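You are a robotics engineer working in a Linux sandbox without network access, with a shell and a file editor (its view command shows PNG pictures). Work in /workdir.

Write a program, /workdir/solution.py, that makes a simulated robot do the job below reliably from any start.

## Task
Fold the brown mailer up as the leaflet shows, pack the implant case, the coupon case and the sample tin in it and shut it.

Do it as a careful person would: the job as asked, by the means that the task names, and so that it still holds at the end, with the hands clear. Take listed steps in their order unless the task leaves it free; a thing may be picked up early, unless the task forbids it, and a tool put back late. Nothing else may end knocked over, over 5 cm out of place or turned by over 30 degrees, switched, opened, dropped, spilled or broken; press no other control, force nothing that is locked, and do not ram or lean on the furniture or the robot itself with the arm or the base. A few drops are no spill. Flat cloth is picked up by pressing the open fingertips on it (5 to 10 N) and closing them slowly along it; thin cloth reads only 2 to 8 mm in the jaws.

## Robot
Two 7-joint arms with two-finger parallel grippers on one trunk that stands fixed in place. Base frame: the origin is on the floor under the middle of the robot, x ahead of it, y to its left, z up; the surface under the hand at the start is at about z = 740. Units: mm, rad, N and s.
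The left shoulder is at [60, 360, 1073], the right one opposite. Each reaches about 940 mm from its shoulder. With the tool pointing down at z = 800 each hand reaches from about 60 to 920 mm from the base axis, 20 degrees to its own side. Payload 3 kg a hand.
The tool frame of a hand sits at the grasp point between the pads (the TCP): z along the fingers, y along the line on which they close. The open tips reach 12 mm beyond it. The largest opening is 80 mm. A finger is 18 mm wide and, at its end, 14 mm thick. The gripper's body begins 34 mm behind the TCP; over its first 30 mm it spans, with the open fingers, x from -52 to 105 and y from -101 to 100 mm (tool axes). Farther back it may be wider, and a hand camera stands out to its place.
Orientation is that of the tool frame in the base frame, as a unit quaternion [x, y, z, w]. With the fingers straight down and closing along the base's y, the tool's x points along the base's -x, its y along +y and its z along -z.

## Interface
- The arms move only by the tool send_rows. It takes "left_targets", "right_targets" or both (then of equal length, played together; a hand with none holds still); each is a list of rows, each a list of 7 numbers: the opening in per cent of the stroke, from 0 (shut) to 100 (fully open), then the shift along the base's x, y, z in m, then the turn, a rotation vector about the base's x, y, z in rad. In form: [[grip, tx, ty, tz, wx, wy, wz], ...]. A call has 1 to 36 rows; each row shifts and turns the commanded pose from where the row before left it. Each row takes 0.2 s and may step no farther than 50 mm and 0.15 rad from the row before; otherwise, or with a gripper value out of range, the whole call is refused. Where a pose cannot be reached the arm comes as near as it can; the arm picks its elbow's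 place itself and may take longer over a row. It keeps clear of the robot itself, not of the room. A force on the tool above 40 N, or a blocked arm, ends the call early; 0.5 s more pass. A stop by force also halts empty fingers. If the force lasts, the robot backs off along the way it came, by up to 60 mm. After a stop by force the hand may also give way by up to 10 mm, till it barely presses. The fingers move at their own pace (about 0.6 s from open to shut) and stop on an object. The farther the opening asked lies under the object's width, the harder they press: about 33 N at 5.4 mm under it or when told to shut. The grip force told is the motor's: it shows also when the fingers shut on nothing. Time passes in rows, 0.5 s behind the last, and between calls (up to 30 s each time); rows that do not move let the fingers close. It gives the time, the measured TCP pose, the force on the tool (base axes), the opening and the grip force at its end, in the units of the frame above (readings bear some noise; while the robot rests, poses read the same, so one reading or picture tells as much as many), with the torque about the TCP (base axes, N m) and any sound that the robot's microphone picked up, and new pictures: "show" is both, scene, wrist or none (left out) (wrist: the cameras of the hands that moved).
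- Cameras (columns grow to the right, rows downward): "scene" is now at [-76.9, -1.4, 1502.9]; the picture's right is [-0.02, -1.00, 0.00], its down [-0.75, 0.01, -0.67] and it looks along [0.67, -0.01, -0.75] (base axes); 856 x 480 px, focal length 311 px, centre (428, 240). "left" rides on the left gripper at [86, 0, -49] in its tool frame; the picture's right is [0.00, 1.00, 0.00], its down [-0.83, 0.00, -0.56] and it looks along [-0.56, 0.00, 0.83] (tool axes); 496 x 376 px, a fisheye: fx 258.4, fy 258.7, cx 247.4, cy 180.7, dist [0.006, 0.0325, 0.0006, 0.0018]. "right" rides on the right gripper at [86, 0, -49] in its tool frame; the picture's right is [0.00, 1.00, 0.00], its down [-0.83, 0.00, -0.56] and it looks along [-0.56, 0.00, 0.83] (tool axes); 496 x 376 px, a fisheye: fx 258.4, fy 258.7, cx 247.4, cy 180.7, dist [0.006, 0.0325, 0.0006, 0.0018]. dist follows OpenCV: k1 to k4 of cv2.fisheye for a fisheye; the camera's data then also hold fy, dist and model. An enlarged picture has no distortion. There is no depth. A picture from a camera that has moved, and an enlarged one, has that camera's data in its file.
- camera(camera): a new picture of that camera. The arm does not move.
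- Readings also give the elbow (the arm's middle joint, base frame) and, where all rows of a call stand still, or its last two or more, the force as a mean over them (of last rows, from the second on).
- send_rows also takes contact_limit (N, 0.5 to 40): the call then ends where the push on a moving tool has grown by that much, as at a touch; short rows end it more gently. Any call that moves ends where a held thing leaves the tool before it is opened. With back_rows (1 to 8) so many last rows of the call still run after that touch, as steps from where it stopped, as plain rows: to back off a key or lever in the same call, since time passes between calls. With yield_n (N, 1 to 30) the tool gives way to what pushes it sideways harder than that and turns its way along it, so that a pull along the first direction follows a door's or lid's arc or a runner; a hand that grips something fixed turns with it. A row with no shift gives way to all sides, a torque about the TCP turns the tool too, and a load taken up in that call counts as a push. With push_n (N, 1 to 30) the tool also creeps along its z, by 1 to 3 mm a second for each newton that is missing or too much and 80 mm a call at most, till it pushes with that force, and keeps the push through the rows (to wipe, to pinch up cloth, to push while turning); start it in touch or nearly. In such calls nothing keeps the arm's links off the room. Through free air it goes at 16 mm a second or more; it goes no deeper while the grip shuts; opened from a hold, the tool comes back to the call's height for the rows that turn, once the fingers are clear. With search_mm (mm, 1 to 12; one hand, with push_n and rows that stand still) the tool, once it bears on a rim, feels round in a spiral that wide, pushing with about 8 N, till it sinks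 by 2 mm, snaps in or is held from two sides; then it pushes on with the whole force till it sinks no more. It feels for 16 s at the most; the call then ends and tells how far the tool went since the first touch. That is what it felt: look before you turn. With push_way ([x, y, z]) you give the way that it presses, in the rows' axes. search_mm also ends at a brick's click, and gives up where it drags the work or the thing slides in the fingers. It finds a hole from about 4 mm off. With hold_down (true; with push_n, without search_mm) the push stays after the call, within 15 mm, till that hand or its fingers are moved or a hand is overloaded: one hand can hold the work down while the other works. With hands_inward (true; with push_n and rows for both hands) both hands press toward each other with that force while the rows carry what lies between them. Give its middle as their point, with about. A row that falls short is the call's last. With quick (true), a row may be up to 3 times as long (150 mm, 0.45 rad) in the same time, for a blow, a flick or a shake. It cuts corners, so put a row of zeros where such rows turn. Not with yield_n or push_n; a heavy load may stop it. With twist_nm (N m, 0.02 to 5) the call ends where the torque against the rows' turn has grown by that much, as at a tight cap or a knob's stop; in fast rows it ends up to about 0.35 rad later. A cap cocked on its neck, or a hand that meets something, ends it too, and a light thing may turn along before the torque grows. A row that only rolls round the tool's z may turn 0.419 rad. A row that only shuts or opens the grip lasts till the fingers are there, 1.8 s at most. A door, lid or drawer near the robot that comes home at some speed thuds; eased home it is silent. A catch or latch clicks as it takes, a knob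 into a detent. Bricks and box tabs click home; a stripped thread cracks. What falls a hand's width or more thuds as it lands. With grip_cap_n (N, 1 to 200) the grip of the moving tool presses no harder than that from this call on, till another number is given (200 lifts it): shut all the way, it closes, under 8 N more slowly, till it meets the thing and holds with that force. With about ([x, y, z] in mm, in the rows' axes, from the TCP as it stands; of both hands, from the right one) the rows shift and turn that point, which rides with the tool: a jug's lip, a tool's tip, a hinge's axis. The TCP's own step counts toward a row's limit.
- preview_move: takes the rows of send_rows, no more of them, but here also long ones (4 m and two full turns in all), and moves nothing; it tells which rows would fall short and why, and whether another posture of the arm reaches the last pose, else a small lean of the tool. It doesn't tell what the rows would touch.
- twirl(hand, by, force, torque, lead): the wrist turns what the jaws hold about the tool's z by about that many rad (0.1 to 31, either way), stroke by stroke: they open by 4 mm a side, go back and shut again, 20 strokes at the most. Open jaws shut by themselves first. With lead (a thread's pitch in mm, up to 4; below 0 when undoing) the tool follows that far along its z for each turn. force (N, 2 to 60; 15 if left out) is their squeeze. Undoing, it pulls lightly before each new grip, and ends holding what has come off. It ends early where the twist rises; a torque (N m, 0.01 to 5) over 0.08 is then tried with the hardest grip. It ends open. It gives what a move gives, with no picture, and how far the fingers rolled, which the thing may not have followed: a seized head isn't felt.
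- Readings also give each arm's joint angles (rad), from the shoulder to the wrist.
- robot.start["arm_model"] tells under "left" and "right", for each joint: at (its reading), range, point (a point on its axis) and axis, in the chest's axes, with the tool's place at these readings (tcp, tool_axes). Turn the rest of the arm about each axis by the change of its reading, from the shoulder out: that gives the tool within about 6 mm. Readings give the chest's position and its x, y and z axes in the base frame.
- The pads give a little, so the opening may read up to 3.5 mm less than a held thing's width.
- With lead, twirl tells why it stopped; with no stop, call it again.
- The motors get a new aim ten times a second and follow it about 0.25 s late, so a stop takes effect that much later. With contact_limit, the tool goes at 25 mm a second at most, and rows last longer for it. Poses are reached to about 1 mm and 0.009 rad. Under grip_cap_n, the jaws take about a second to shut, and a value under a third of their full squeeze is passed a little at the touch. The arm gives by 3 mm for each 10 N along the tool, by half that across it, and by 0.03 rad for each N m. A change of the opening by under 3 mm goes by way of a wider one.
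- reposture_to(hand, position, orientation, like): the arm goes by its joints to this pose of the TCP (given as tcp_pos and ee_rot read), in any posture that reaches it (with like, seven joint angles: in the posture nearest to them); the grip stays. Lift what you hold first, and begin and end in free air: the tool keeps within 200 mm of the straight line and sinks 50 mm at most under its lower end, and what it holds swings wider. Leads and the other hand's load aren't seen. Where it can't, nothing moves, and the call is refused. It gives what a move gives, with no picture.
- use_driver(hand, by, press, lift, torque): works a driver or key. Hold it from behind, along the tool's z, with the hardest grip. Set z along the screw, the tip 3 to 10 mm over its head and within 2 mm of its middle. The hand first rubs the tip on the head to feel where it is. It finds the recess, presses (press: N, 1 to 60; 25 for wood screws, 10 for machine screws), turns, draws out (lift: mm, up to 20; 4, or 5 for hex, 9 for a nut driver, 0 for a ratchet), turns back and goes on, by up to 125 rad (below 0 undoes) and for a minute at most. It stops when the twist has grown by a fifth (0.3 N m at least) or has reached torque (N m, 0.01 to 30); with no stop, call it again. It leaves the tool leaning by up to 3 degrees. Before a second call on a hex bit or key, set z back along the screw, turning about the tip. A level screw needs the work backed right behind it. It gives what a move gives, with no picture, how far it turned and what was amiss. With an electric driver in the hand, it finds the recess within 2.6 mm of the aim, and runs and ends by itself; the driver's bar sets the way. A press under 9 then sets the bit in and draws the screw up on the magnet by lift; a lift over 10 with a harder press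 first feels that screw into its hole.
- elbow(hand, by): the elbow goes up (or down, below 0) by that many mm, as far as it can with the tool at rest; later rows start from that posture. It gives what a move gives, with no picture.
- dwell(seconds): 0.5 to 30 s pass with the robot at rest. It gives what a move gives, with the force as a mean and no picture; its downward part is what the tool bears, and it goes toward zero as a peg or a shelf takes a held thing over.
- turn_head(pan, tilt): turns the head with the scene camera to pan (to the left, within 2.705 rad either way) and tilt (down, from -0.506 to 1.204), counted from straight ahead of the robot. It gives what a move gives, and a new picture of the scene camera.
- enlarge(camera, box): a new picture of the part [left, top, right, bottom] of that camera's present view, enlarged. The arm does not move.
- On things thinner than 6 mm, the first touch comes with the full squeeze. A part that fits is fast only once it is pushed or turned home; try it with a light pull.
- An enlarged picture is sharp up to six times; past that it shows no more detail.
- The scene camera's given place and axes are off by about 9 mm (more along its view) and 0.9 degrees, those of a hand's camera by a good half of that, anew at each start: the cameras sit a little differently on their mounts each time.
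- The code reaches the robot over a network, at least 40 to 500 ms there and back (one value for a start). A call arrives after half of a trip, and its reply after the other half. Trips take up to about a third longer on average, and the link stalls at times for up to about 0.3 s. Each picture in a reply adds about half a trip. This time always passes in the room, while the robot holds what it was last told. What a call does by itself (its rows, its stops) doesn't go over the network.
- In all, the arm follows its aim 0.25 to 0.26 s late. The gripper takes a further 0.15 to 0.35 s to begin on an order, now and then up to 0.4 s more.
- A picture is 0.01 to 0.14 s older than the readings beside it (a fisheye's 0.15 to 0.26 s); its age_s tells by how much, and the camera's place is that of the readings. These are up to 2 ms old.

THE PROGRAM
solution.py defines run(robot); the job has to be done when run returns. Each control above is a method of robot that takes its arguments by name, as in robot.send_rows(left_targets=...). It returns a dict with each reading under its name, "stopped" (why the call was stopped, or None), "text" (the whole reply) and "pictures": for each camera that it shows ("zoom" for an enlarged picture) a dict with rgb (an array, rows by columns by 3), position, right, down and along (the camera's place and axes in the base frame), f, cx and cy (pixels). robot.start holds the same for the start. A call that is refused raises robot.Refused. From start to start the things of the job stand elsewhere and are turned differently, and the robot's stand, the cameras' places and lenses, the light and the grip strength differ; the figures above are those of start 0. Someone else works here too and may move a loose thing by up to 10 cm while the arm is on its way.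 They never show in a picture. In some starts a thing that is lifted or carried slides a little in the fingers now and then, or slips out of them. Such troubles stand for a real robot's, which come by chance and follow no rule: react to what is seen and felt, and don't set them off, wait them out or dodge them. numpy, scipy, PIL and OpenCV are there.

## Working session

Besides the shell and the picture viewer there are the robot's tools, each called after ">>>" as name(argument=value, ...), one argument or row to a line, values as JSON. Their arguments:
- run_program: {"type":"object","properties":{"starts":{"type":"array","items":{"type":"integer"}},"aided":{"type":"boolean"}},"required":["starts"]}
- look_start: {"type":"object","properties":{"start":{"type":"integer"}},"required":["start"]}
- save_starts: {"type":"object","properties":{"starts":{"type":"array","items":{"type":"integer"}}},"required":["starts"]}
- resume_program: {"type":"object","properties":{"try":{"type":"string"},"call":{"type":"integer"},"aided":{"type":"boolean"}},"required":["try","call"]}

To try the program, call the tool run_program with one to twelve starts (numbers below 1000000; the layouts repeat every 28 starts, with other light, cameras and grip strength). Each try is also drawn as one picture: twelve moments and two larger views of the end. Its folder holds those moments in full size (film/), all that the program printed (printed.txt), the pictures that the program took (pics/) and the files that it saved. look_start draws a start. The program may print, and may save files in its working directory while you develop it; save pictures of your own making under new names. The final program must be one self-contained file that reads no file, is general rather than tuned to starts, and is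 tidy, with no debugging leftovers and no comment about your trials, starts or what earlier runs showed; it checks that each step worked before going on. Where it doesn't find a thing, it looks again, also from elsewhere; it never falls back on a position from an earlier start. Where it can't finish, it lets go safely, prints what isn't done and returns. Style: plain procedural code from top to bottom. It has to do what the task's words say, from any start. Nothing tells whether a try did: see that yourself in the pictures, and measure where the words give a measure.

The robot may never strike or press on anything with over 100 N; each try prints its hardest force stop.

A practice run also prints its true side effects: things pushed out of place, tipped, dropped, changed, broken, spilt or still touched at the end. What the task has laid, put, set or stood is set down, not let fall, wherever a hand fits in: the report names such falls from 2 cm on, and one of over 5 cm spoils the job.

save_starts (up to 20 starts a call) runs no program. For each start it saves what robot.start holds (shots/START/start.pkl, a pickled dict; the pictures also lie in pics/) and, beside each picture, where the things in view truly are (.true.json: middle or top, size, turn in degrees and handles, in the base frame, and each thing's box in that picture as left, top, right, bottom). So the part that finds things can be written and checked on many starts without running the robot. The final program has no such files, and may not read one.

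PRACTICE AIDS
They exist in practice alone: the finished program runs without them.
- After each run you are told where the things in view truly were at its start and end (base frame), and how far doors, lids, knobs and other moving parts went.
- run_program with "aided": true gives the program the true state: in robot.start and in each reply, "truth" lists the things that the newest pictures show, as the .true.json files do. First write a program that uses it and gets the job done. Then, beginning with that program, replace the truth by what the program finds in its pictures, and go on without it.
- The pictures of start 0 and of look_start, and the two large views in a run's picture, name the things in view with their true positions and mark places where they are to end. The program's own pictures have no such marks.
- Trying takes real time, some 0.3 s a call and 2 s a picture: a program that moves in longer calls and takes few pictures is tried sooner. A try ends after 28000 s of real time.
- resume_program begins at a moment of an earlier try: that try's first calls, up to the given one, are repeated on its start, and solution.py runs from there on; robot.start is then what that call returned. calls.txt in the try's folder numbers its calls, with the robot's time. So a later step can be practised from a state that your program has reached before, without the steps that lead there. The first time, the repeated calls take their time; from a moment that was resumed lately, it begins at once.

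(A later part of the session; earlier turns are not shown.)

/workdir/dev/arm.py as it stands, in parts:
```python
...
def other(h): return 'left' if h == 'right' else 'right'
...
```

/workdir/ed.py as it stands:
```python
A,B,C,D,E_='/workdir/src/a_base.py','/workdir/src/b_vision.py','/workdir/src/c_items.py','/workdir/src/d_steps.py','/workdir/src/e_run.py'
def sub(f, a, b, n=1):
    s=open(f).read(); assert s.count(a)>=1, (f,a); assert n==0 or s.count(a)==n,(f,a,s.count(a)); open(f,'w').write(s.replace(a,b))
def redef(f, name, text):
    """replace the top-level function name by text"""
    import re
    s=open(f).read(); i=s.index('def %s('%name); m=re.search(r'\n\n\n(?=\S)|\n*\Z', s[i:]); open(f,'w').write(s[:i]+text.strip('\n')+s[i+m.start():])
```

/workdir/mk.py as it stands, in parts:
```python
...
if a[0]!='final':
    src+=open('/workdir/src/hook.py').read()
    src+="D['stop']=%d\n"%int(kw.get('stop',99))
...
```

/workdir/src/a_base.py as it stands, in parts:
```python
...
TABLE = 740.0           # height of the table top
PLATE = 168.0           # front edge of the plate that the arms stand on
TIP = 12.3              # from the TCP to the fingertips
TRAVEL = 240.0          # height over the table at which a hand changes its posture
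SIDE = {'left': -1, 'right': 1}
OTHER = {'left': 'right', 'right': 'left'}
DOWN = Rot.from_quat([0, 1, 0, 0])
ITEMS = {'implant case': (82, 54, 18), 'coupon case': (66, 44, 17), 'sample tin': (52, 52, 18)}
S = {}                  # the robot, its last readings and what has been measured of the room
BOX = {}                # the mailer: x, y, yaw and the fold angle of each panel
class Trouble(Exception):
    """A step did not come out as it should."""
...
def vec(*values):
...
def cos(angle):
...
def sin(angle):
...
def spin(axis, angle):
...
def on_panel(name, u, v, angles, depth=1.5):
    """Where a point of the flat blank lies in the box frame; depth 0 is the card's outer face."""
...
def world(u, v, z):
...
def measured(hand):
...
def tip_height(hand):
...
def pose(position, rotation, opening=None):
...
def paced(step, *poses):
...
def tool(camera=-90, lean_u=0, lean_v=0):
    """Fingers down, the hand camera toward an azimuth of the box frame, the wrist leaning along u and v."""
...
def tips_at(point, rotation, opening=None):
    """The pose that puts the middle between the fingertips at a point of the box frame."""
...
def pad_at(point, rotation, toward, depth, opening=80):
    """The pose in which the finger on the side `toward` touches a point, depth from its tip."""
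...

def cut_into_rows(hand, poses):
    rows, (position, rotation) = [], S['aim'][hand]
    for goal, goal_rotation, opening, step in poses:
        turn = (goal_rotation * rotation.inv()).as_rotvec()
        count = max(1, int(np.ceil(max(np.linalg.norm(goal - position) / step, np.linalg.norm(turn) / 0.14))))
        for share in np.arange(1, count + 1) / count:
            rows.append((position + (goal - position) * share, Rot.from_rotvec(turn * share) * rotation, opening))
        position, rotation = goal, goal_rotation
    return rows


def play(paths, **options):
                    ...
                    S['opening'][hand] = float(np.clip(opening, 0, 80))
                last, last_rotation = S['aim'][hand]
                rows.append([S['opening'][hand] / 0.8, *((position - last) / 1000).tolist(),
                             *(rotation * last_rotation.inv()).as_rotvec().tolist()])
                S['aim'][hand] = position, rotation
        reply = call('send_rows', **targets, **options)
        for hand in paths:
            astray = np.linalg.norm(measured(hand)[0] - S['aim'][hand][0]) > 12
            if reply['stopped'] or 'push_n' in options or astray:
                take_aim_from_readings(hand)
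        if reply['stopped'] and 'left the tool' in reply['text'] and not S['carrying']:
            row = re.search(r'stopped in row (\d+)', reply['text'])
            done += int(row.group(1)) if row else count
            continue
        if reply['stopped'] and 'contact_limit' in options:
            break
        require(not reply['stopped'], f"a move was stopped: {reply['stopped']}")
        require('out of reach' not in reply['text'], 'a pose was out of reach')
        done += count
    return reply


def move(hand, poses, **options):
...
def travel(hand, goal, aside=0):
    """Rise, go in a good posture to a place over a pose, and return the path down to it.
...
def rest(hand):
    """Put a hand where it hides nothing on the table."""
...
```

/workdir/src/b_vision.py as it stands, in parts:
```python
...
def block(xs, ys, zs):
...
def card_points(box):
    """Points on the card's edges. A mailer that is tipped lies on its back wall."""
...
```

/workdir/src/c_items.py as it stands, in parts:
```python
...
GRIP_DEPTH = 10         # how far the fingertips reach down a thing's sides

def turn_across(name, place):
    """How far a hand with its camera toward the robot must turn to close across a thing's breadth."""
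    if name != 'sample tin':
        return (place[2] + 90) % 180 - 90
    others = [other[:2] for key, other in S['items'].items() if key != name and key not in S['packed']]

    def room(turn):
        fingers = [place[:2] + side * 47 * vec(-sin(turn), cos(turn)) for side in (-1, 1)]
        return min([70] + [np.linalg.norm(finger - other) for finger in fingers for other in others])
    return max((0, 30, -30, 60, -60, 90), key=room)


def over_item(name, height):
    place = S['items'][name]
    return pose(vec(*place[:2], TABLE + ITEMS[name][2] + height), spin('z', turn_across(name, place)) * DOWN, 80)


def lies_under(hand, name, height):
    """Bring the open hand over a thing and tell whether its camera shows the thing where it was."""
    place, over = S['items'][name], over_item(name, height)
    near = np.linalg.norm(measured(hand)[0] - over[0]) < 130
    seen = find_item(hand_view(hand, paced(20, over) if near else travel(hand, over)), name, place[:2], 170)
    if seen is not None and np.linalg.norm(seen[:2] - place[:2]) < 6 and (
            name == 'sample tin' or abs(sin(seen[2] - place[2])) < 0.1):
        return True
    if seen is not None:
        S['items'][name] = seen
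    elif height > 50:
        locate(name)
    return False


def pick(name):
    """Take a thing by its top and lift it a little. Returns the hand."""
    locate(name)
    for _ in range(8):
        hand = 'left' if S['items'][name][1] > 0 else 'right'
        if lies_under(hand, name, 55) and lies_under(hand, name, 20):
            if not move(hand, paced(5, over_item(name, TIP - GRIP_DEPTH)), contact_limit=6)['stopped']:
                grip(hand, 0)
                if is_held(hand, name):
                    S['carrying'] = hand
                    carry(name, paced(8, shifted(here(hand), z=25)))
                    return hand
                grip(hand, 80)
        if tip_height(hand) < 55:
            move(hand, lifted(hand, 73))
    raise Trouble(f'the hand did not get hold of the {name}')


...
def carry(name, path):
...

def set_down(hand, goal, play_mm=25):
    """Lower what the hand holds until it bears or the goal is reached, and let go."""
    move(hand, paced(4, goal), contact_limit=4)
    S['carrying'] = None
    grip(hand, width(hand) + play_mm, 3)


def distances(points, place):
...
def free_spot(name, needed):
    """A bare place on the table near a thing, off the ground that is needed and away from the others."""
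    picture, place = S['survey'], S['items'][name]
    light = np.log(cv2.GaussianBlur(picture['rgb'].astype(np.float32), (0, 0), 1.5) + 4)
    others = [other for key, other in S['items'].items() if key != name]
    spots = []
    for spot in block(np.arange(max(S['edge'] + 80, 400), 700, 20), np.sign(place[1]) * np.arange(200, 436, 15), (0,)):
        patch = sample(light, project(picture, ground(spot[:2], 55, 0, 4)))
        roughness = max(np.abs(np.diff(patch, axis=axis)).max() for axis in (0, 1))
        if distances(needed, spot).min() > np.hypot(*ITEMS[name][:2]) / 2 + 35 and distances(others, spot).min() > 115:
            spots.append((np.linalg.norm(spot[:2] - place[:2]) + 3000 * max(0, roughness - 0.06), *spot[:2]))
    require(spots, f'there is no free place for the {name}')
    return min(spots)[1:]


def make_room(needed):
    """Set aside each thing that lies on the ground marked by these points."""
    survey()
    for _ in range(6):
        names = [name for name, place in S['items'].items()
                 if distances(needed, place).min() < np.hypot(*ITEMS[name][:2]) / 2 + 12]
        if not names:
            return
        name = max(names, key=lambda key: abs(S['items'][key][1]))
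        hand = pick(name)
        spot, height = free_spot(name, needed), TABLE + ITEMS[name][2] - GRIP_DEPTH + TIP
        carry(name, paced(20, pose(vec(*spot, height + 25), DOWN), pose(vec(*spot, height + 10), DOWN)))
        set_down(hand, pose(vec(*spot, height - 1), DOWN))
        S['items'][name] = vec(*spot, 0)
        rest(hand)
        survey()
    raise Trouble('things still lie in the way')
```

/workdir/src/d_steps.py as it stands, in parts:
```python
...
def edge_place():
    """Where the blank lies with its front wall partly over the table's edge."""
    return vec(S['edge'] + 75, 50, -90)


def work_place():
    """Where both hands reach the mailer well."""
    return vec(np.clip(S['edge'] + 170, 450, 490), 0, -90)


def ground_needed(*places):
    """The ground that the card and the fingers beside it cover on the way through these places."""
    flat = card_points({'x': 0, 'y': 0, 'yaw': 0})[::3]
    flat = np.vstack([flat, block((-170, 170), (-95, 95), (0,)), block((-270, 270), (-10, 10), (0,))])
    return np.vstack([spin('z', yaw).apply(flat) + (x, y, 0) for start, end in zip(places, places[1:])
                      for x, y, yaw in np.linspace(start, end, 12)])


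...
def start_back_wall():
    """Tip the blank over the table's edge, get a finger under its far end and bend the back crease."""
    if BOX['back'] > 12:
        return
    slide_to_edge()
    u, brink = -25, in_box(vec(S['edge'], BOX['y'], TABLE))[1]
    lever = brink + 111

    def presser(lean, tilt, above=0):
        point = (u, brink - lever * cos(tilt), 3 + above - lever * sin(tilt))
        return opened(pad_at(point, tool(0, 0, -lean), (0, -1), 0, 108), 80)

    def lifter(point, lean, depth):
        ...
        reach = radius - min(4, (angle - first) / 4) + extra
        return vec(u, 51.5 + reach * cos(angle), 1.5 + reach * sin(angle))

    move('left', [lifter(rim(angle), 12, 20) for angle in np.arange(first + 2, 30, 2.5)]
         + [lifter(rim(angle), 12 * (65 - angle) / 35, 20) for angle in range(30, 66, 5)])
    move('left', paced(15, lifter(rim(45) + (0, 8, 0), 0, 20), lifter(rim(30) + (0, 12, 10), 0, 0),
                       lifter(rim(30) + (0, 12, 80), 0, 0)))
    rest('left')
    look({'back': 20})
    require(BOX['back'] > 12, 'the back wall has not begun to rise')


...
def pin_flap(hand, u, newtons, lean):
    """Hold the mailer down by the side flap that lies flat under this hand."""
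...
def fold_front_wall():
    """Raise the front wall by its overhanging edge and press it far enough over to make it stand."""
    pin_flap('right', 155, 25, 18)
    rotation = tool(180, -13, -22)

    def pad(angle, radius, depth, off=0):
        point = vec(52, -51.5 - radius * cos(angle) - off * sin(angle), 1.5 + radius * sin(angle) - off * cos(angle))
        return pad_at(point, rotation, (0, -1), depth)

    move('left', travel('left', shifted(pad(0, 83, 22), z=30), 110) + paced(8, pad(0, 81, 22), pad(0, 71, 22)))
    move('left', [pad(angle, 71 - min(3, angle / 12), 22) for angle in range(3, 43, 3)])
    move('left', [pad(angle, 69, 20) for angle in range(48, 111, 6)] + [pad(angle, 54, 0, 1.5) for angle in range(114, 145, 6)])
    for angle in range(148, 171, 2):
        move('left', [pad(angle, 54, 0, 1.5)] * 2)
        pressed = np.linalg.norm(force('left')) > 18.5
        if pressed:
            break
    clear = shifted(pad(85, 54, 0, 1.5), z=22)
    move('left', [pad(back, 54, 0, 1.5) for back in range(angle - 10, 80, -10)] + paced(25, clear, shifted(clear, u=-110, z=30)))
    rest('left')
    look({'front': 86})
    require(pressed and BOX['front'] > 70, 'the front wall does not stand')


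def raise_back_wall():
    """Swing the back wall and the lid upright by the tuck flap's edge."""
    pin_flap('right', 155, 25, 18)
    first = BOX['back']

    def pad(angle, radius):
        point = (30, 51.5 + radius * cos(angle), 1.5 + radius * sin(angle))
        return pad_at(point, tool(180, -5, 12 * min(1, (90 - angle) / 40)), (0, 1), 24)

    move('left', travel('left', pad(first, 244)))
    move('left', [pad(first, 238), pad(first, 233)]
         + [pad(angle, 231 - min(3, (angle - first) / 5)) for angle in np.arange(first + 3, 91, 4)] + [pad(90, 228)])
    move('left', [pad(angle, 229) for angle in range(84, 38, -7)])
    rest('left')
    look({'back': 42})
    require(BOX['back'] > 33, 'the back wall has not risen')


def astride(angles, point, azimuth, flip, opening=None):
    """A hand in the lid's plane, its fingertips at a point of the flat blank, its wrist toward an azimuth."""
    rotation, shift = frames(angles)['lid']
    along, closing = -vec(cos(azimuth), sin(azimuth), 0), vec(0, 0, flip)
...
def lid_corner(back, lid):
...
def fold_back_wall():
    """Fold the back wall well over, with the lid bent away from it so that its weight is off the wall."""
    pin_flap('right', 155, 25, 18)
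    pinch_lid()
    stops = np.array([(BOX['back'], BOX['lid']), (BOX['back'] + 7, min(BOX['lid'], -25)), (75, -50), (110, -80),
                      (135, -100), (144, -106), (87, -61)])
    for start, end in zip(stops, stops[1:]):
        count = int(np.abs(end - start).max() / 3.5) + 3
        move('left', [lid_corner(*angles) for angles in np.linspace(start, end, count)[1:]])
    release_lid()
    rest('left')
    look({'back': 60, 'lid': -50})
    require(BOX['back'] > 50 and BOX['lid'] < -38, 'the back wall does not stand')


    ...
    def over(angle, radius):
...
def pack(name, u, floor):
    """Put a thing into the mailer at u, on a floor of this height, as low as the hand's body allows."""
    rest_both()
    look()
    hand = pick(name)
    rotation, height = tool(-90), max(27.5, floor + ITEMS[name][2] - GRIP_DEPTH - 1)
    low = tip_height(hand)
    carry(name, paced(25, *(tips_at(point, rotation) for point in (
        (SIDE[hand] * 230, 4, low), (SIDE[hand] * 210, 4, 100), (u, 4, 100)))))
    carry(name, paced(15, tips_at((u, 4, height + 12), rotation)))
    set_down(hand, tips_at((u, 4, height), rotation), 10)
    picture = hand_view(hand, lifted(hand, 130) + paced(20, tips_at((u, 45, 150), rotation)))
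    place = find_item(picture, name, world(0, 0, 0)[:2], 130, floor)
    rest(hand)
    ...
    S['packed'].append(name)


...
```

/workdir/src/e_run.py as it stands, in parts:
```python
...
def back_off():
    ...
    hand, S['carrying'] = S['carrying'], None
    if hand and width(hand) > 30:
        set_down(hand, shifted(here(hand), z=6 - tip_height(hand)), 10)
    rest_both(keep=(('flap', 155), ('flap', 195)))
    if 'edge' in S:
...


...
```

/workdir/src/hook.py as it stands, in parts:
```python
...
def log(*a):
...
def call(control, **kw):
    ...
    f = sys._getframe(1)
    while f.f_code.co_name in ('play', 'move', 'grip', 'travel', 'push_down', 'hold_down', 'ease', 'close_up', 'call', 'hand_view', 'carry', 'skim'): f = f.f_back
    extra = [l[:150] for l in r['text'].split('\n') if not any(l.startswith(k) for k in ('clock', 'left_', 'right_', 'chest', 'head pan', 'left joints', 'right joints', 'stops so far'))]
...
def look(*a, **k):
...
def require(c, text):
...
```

>>> run_program(
  starts=[13],
  aided=true,
)

```text
start 13: the program ran to its end; ended at 387 s after 414 calls; force stops 0; side effects: none; picture: runs/094_start13/film.png
truly, at the start (base frame, mm): brown mailer middle [507.0, 42.0, 741.0], turned -115.0 degrees; implant case middle [521.0, 401.0, 749.0], turned -108.0 degrees; brown mailer inside top [511.0, 40.0, 743.0], turned -115.0 degrees; coupon case middle [466.0, -266.0, 748.0], turned -75.0 degrees; sample tin middle [633.0, -331.0, 749.0], turned -96.0 degrees; brown mailer left wall top middle [577.0, 193.0, 741.0], turned to -0.0 degrees (shut 90.0, open 0.0); brown mailer left inner wall middle [592.0, 226.0, 741.0], turned to -0.0 degrees (shut 90.0, open 0.0); brown mailer left outer wall middle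 [561.0, 158.0, 741.0], turned to -0.0 degrees (shut 90.0, open 0.0); brown mailer left back ear middle [631.0, 109.0, 741.0], turned to 0.0 degrees (shut 90.0, open 0.0); brown mailer left front ear middle [478.0, 180.0, 741.0], turned to -0.0 degrees (shut 90.0, open 0.0); brown mailer left lid wing middle [706.0, 68.0, 741.0], turned to 0.0 degrees (shut 90.0, open 0.0); brown mailer right lid wing middle [616.0, -127.0, 741.0], turned to 0.0 degrees (shut 90.0, open 0.0); brown mailer back wall middle [585.0, 6.0, 741.0], turned to -0.0 degrees (shut 90.0, open 0.0); brown mailer front wall middle [429.0, 78.0, 741.0], turned to 0.0 degrees (shut 90.0, open 0.0); brown mailer lid middle [662.0, -30.0, 741.0], turned to -0.0 degrees (shut 90.0, open 0.0); brown mailer right back ear middle [536.0, -96.0, 741.0], turned to 0.0 degrees (shut 90.0, open 0.0)
truly, at the end (base frame, mm): brown mailer middle [507.0, 42.0, 741.0], turned -115.0 degrees; implant case middle [521.0, 401.0, 749.0], turned -108.0 degrees; brown mailer inside top [511.0, 40.0, 743.0], turned -115.0 degrees; coupon case middle [466.0, -266.0, 748.0], turned -75.0 degrees; sample tin middle [633.0, -331.0, 749.0], turned -96.0 degrees; brown mailer right outer wall middle [453.0, -74.0, 741.0], turned to -0.0 degrees (shut 90.0, open 0.0); brown mailer right wall top middle [437.0, -108.0, 741.0], turned to -0.0 degrees (shut 90.0, open 0.0); brown mailer right back ear middle [536.0, -96.0, 741.0], turned to 0.0 degrees (shut 90.0, open 0.0); brown mailer right front ear middle [383.0, -24.0, 741.0], turned to -0.0 degrees (shut 90.0, open 0.0); brown mailer right inner wall middle [422.0, -142.0, 741.0], turned to -0.0 degrees (shut 90.0, open 0.0); brown mailer back wall middle [585.0, 6.0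, 741.0], turned to -0.0 degrees (shut 90.0, open 0.0); brown mailer front wall middle [429.0, 78.0, 741.0], turned to 0.0 degrees (shut 90.0, open 0.0); brown mailer right lid wing middle [616.0, -127.0, 741.0], turned to 0.0 degrees (shut 90.0, open 0.0); brown mailer lid middle [662.0, -30.0, 741.0], turned to -0.0 degrees (shut 90.0, open 0.0); brown mailer left outer wall middle [561.0, 158.0, 741.0], turned to -0.0 degrees (shut 90.0, open 0.0); brown mailer left back ear middle [631.0, 109.0, 741.0], turned to 0.0 degrees (shut 90.0, open 0.0)
truly, parts that move: brown mailer left wall top turns from 90 (shut) to 0 (open) degrees: -0 at the start, -0 to -0 on the way, -0 at the end; brown mailer left inner wall turns from 90 (shut) to 0 (open) degrees: -0 at the start, -0 to -0 on the way, -0 at the end; brown mailer left outer wall turns from 90 (shut) to 0 (open) degrees: -0 at the start, -0 to -0 on the way, -0 at the end; brown mailer left back ear turns from 90 (shut) to 0 (open) degrees: 0 at the start, 0 to 0 on the way, 0 at the end; brown mailer left front ear turns from 90 (shut) to 0 (open) degrees: -0 at the start, -0 to -0 on the way, -0 at the end; brown mailer left lid wing turns from 90 (shut) to 0 (open) degrees: 0 at the start, 0 to 0 on the way, 0 at the end; brown mailer right lid wing turns from 90 (shut) to 0 (open) degrees: 0 at the start, 0 to 0 on the way, 0 at the end; brown mailer back wall turns from 90 (shut) to 0 (open) degrees: -0 at the start, -0 to -0 on the way, -0 at the end
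```

```bash
cd /workdir && grep '^P' runs/094*/log.txt | sed 's/ qR $//' | paste - - - | sed -e 's/\tP [0-9]* [-0-9]* [0-9]* / | /g' -e 's/  */ /g'
```

```text
P 320 -20 18 -13 -22 free 101 61 53 69 | -20 -22 free 115 76 67 88 qR [ 0.7 0.2 0.1 2.8 1.8 0.2 -2.6] | -13 -12 137 111 58 56 54
P 320 -20 26 -13 -22 free 137 109 101 120 | -20 -22 free free 124 117 142 qR [ 0.5 0.2 0.1 2.8 1.9 0.4 -2.8] | -13 -12 free 144 109 106 109
P 320 50 18 -13 -22 free 90 54 18 r2er arm | -20 -22 free 105 70 4 r2er arm qR [ 1.8 0.4 -0.8 2.7 1.8 0.5 -2.3] | -13 -12 r1er arm r2er arm r1er arm r1er arm r1er arm
P 320 50 26 -13 -22 free 131 101 82 22 | -20 -22 free free 114 70 26 qR [ 1. 0.3 -0.2 2.7 2. 0.4 -2.7] | -13 -12 28 29 99 96 -18
P 320 120 18 -13 -22 61 58 56 51 57 | -20 -22 r1s body r1s body r1s body r1s body r1s body qR [ 1. 0.3 0. 2.5 1.7 0.2 -2.2] | -13 -12 r1osture r1osture r1osture r1osture r1osture
P 320 120 26 -13 -22 138 130 90 88 93 | -20 -22 r1s body r1s body r1s body r1s body r1s body qR [ 1.1 0.3 -0.1 2.6 2. 0.3 -2.5] | -13 -12 r1osture r1osture r1osture r1osture r1osture
P 375 -20 18 -13 -22 free 94 53 53 51 | -20 -22 free 109 67 67 80 qR [ 1.3 0.3 -0.6 2.7 1.6 0.4 -2.5] | -13 -12 140 106 57 50 56
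P 375 -20 26 -13 -22 free 131 99 89 110 | -20 -22 free free 112 106 132 qR [ 1.1 0.3 -0.6 2.7 1.7 0.5 -2.6] | -13 -12 free 141 101 96 93
P 375 50 18 -13 -22 47 45 50 48 r2ulder) | -20 -22 103 94 70 67 80 qR [ 1.3 0.4 -0.5 2.6 1.6 0.4 -2.3] | -13 -12 141 103 55 50 60
P 375 50 26 -13 -22 108 105 82 75 r2ulder) | -20 -22 free free 105 108 125 qR [ 1.3 0.4 -0.6 2.6 1.8 0.5 -2.5] | -13 -12 free 144 96 91 89
P 375 120 18 -13 -22 62 72 63 59 66 | -20 -22 r1s body r1s body r1s body r1s body r1s body qR [ 0.7 0.4 0.2 2.5 1.4 0.1 -2. ] | -13 -12 r1osture r1osture r1osture r1osture r1osture
P 375 120 26 -13 -22 132 130 89 89 93 | -20 -22 r1s body r1s body r1s body r1s body r1s body qR [ 0.8 0.4 0. 2.5 1.7 0.3 -2.4] | -13 -12 r1osture r1osture r1osture r1osture r1osture
P 471 -20 18 -13 -22 free 86 54 50 56 | -20 -22 free 100 68 66 79 qR [ 1. 0.4 -0.5 2.5 1.3 0.5 -2.3] | -13 -12 141 103 54 47 57
P 471 -20 26 -13 -22 free 130 89 88 98 | -20 -22 free 144 102 106 124 qR [ 1. 0.4 -0.6 2.5 1.5 0.6 -2.5] | -13 -12 free 141 96 85 89
P 471 50 18 -13 -22 free 79 61 57 67 | -20 -22 free 95 79 76 92 qR [ 0.4 0.4 0.1 2.4 1. 0.2 -2. ] | -13 -12 116 75 58 60 86
P 471 50 26 -13 -22 free 124 87 85 91 | -20 -22 free 140 102 103 114 qR [ 0.5 0.4 0.1 2.4 1.3 0.4 -2.3] | -13 -12 free 138 89 80 93
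P 471 120 18 -13 -22 free free free free 146 | -20 -22 r1ulder) r1ulder) r1ulder) r1ulder) r1ulder) qR [-0.1 0.6 0.6 2.4 -0.5 0.1 -0.7] | -13 -12 free free free 142 free
P 471 120 26 -13 -22 free free free free free | -20 -22 r1ulder) r1ulder) r1ulder) r1ulder) r1ulder) qR [-0.3 0.7 0.7 2.4 -0.5 0. -0.8] | -13 -12 free free free free free
```

```bash
cd /workdir && W=130 ./lg 092_start0 5 7 | grep -v "rise\|try_move\|repost"; python3 - <<'E'
exec(open('/workdir/vp.py').read())
BOX.update(x=0,y=0,yaw=0)
def low(p):
    c=np.vstack([block((-25,25),(-101,101),(-34,-64)),block((105,),(-21,21),(-35,)),block((-52,),(-30,30),(-50,))])
    w=p[0]+p[1].apply(c)-(0,0,TABLE); return w[w[:,2].argmin()]
for b,l in ((36,0),(43,-25),(46,0),(53,-25),(75,-50),(110,-80),(135,-100),(144,-106),(87,-61),(25,25),(61,-50)): print(b,l,low(lid_corner(b,l)))
E
```

```text
== step 5 raise the back wall call 106 real 185
#108 raise_back_wall:1103 |l [32.3 238.3 68.7] F[0.7 0.5 0.9] w79.8 |r [154.7 0.2 5. ] F[-1.5 -1.1 24.9] w59.5
#109 raise_back_wall:1104 |l [32.3 11.6 205.9] F[-0.1 1.2 0.3] w79.9 |r [154.7 0.2 5. ] F[-1.3 0.1 24.5] w59.5
#110 raise_back_wall:1106 |l [31.8 178.5 140.3] F[1.1 -0.2 0.3] w79.8 |r [154.7 0.2 5. ] F[-0.5 -1. 25.4] w59.5
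 share 0.85/317 at 476 51 -91 err u0.2 v-1.2 yaw0.1 F=83/94 B=34/36 eFL=-8/0 eFR=-8/0
== step 6 fold the back wall call 113 real 208
#115 pinch_lid:1126 |l [-75.2 169.4 86.3] F[0.1 -0.2 -0.7] w79.8 |r [154.5 0.2 5. ] F[-0.9 0.6 25.4] w59.8
#116 pinch_lid:1127 |l [-75.4 169.5 87. ] F[-0.7 0.3 0.6] w2.5 |r [154.5 0.2 5. ] F[-1.6 0.1 24.6] w59.8
#117 fold_back_wall:1144 |l [-73.5 179.9 81.4] F[5.4 0.5 24.5] w2.5 |r [154.4 0.1 5.1] F[-0.8 1.7 24.2] w59.8
#118 fold_back_wall:1144 |l [-78.3 142.6 101.3] F[-3.1 6.3 1.4] w2.6 |r [154.3 -0.6 5. ] F[-0.9 -0.7 26.1] w59.8
#119 fold_back_wall:1144 |l [-78.7 96.8 106.7] F[-5.7 2.6 7.3] w2.5 |r [154.6 -0.7 4.8] F[-0.2 -0.7 25.3] w59.8
#120 fold_back_wall:1144 |l [-77.4 65.2 97.2] F[-2.5 -0.3 8.6] w2.7 |r [154.7 -0.7 4.8] F[-0.4 -1.2 25.1] w59.8
#121 fold_back_wall:1144 |l [-76.5 55.6 92.4] F[0.2 0. 10.4] w3 |r [154.8 -0.7 4.8] F[-0.7 0.4 25.4] w59.8
#122 fold_back_wall:1144 |l [-77.2 123.9 103.9] F[-2.3 0.6 0. ] w2.6 |r [155.1 -0.6 4.8] F[0.3 -1.4 26.2] w59.8
#123 release_lid:1132 |l [-76.1 123.3 104.1] F[-0.6 0.3 -0.5] w48.5 |r [155.1 -0.6 4.8] F[0.1 -1.7 25.9] w59.8
#124 release_lid:1133 |l [-153.1 182.7 132.2] F[-0.6 1. -0.3] w48.5 |r [155.1 -0.6 4.8] F[0.8 -1.9 27.2] w59.8
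 share 0.88/281 at 473 51 -90 err u1 v-0.8 yaw0.1 F=83/94 B=63/61 Lid=-50/-47 eFL=-8/0 eFR=-8/0
== step 7 slide the mailer in from the edge call 127 real 265
36 0 [-127.1  237.2   11.6]
43 -25 [-127.1  216.1  -20.5]
46 0 [-127.1  232.7   43.7]
53 -25 [-127.1  217.4    8.4]
75 -50 [-127.1  191.1   13.5]
110 -80 [-127.1  153.9   22.5]
135 -100 [-127.1  132.1   17.6]
144 -106 [-127.1  126.6   16.2]
87 -61 [-127.1  177.8   17.9]
25 25 [-127.1  247.5   32.5]
61 -50 [-127.1  189.8  -20.7]
```

```bash
cd /workdir && grep -h -A0 "short by" runs/093_start1/log.txt | head -1 | cut -c1-60; cat runs/093_start1/printed.txt | head -3; python3 - <<'E'
exec(open('/workdir/ed.py').read())
sub(A,'''        require('out of reach' not in reply['text'], 'a pose was out of reach')
        done += count
''','''        short = re.findall(r'row (\\d+): [^;]*; short by ([\\d.]+) mm and ([\\d.]+) rad', reply['text'])
        if 'out of reach' in reply['text']:
            require(short and all(float(mm) < 7 and float(rad) < 0.06 for _, mm, rad in short), 'a pose was out of reach')
            count = min(int(row) for row, _, _ in short)
        done += count
''')
sub(A,"if reply['stopped'] or 'push_n' in options or astray:","if reply['stopped'] or 'push_n' in options or 'out of reach' in reply['text'] or astray:")
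sub(A,'''def cut_into_rows(''','''def clearance(p):
    """How high over the table the gripper's body stays in a pose."""
    corners = [(x, y, -34) for x in (-25, 25) for y in (-101, 101)] + [(105, -21, -35), (105, 21, -35)]
    return (p[0] + p[1].apply(corners))[:, 2].min() - TABLE


def cut_into_rows(''')
sub(A,"PLATE = 168.0           # front edge of the plate that the arms stand on\n","")
sub(D,"return vec(S['edge'] + 75, 50, -90)","return vec(S['edge'] + 75, np.interp(S['edge'], (280, 400), (-10, 50)), -90)")
sub(D,"return vec(np.clip(S['edge'] + 170, 450, 490), 0, -90)","return vec(max(490, S['edge'] + 90), 0, -90)")
sub(D,"block((-170, 170), (-95, 95), (0,)), block((-270, 270), (-10, 10), (0,))])","block((-170, 170), (-95, 95), (0,)), block((-270, 270), (-10, 10), (0,)),\n                      block((-200, 200), range(-100, 181, 40), (0,))])")
sub(D,'''    if BOX['back'] > 12:
        return
''','''    if BOX['back'] + BOX['lid'] > 12:
        return
''')
sub(D,'''    look({'back': 20})
    require(BOX['back'] > 12,''','''    look({'back': 16, 'lid': 4})
    require(BOX['back'] + BOX['lid'] > 12,''')
sub(D,"pin_flap('right', 155, 25, 18)","pin_flap('right', 154, 25, 22)",3)
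sub(E_,"('flap', 155)","('flap', 154)")
sub(D,'''    rotation = tool(180, -13, -22)

''','''
''')
sub(D,'''        point = vec(52, -51.5 - radius''','''        point = vec(48, -51.5 - radius''')
sub(D,"        return pad_at(point, rotation, (0, -1), depth)","        return pad_at(point, tool(180, np.interp(angle, (6, 48), (-6, -14)), -22), (0, -1), depth)")
redef(D,'raise_back_wall','''
def raise_back_wall():
    """Swing the back wall and the lid up by the tuck flap's edge, until a hand can get astride the lid."""
    def pad(angle, radius):
        point = (15, 51.5 + radius * cos(angle), 1.5 + radius * sin(angle))
        return pad_at(point, tool(180, -5, 12 * min(1, (90 - angle) / 40)), (0, 1), np.interp(angle, (50, 100), (24, 34)))

    pin_flap('right', 154, 25, 22)
    for top in (102, 116, 126):
        _, v, z = on_panel('tuck', 0, 282, BOX) - (0, 51.5, 1.5)
        first, radius = np.degrees(np.arctan2(z, v)), np.hypot(v, z)
        move('left', travel('left', pad(first, radius + 14), 40))
        move('left', [pad(first, radius + 8), pad(first, radius + 3)]
             + [pad(angle, radius + 0.5 - min(3, (angle - first) / 5)) for angle in np.arange(first + 3, top + 1, 4)])
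        move('left', [pad(angle, 229) for angle in range(top - 6, 44, -7)] + [pad(44, 245)])
        rest('left')
        look({'back': BOX['back'] + 15, 'lid': BOX['lid'] + 3})
        if clearance(lid_corner(BOX['back'], BOX['lid'])) > 14:
            return
    raise Trouble('the back wall has not risen')
''')
sub(D,"(BOX['back'] + 7, min(BOX['lid'], -25)), (75, -50), (110, -80),","(58, -26), (75, -48), (110, -80),")
sub(D,"(87, -61)])","(87, -60)])")
# grasp choice
redef(C,'turn_across','''
def turn_across(hand, name):
    """The turn from DOWN in which a hand closes across a thing's breadth with the most room."""
    place, shoulder = S['items'][name], S['arm'][hand]['points'][0][:2]
    others = [other[:2] for key, other in S['items'].items() if key != name and key not in S['packed']]
    others += list(card_points(BOX)[::4, :2])
    middle = np.degrees(np.arctan2(*(place[:2] - shoulder)[::-1])) + 45

    def cost(turn):
        camera, *ends = place[:2] + spin('z', turn).apply([(-116, 0, 0), (0, 105, 0), (0, -105, 0)])[:, :2]
        fingers = [place[:2] + 0.45 * (end - place[:2]) for end in ends]
        return (((turn - middle) / 130) ** 4 + abs(turn) / 300 + max(0, 185 - distances([camera, *ends], shoulder).min()) / 10
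                + max(0, 70 - min(distances(others, finger).min() for finger in fingers)) / 10)

    turns = np.arange(0, 360, 30) if name == 'sample tin' else place[2] + vec(0, 180)
    return min((turns - middle + 180) % 360 - 180 + middle, key=cost)
''')
redef(C,'over_item','''
def over_item(hand, name, height):
    place = S['items'][name]
    return pose(vec(*place[:2], TABLE + ITEMS[name][2] + height), spin('z', turn_across(hand, name)) * DOWN, 80)
''')
sub(C,'''    place, over = S['items'][name], over_item(name, height)
    near = np.linalg.norm(measured(hand)[0] - over[0]) < 130
''','''    place, over = S['items'][name], over_item(hand, name, height)
    position, rotation = measured(hand)
    near = np.linalg.norm(position - over[0]) < 130 and (rotation * over[1].inv()).magnitude() < 0.8
''')
sub(C,"over_item(name, TIP - GRIP_DEPTH)","over_item(hand, name, TIP - GRIP_DEPTH)")
sub(C,'''        hand = 'left' if S['items'][name][1] > 0 else 'right'
''','''        hand = 'left' if S['items'][name][1] > 0 else 'right'
        rest(OTHER[hand])
''')
sub(C,'''def set_down(''','''def carry_low(name, spot, turn):
    """Carry a thing just over the table to a spot, and turn it there from the way it was picked."""
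    hand = S['carrying']
    position = vec(*spot[:2], S['aim'][hand][0][2])
    turns = np.linspace(turn_across(hand, name), turn, 4)
    carry(name, paced(20, *(pose(position, spin('z', angle) * DOWN) for angle in turns)))


def set_down(''')
sub(C,'''        carry(name, paced(20, pose(vec(*spot, height + 25), DOWN), pose(vec(*spot, height + 10), DOWN)))
''','''        carry_low(name, spot, 0)
        carry(name, [pose(vec(*spot, height + 10), DOWN)])
''')
sub(C,"np.arange(200, 436, 15)","np.arange(270, 436, 15)")
sub(D,'''    low = tip_height(hand)
    carry(name, paced(25, *(tips_at(point, rotation) for point in (
        (SIDE[hand] * 230, 4, low), (SIDE[hand] * 210, 4, 100), (u, 4, 100)))))
''','''    carry_low(name, world(SIDE[hand] * 270, 4, 0), BOX['yaw'] + 90)
    carry(name, paced(25, tips_at((SIDE[hand] * 215, 4, 100), rotation), tips_at((u, 4, 100), rotation)))
''')
sub('/workdir/src/hook.py',"'hand_view', 'carry', 'skim')","'hand_view', 'carry', 'skim', 'try_move')")
E
cat > lg <<'E'
#!/bin/sh
# lg RUN FROM TO : part of a log
sed -n "/^== step $2 /,/^== step ${3:-99} /p" runs/$1*/log.txt | grep -v -e ' enlarg *$' -e ' rest:' -e ' let_go:' | grep -v -P ' rise:[^>]*$' | grep -v -P ' repost [^>]*$' | sed -e 's/ t=[0-9]*//' -e 's/  */ /g' -e 's/\[ /[/g' -e 's/\.0\b//g' -e 's/hand out of reach, approached as far as the arm can//' | cut -c1-${W:-200}
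E
./mk hook
```

```text
#99 t=197 fold_front_wall:1080  |l [ 57.4 -82.   -1.1] F[0.4
Trying to fold the front wall: a pose was out of reach.
Trying to fold the front wall: a pose was out of reach.
Not done: I could not fold the front wall (the mailer does not look as it should), nor do the steps after it.
```

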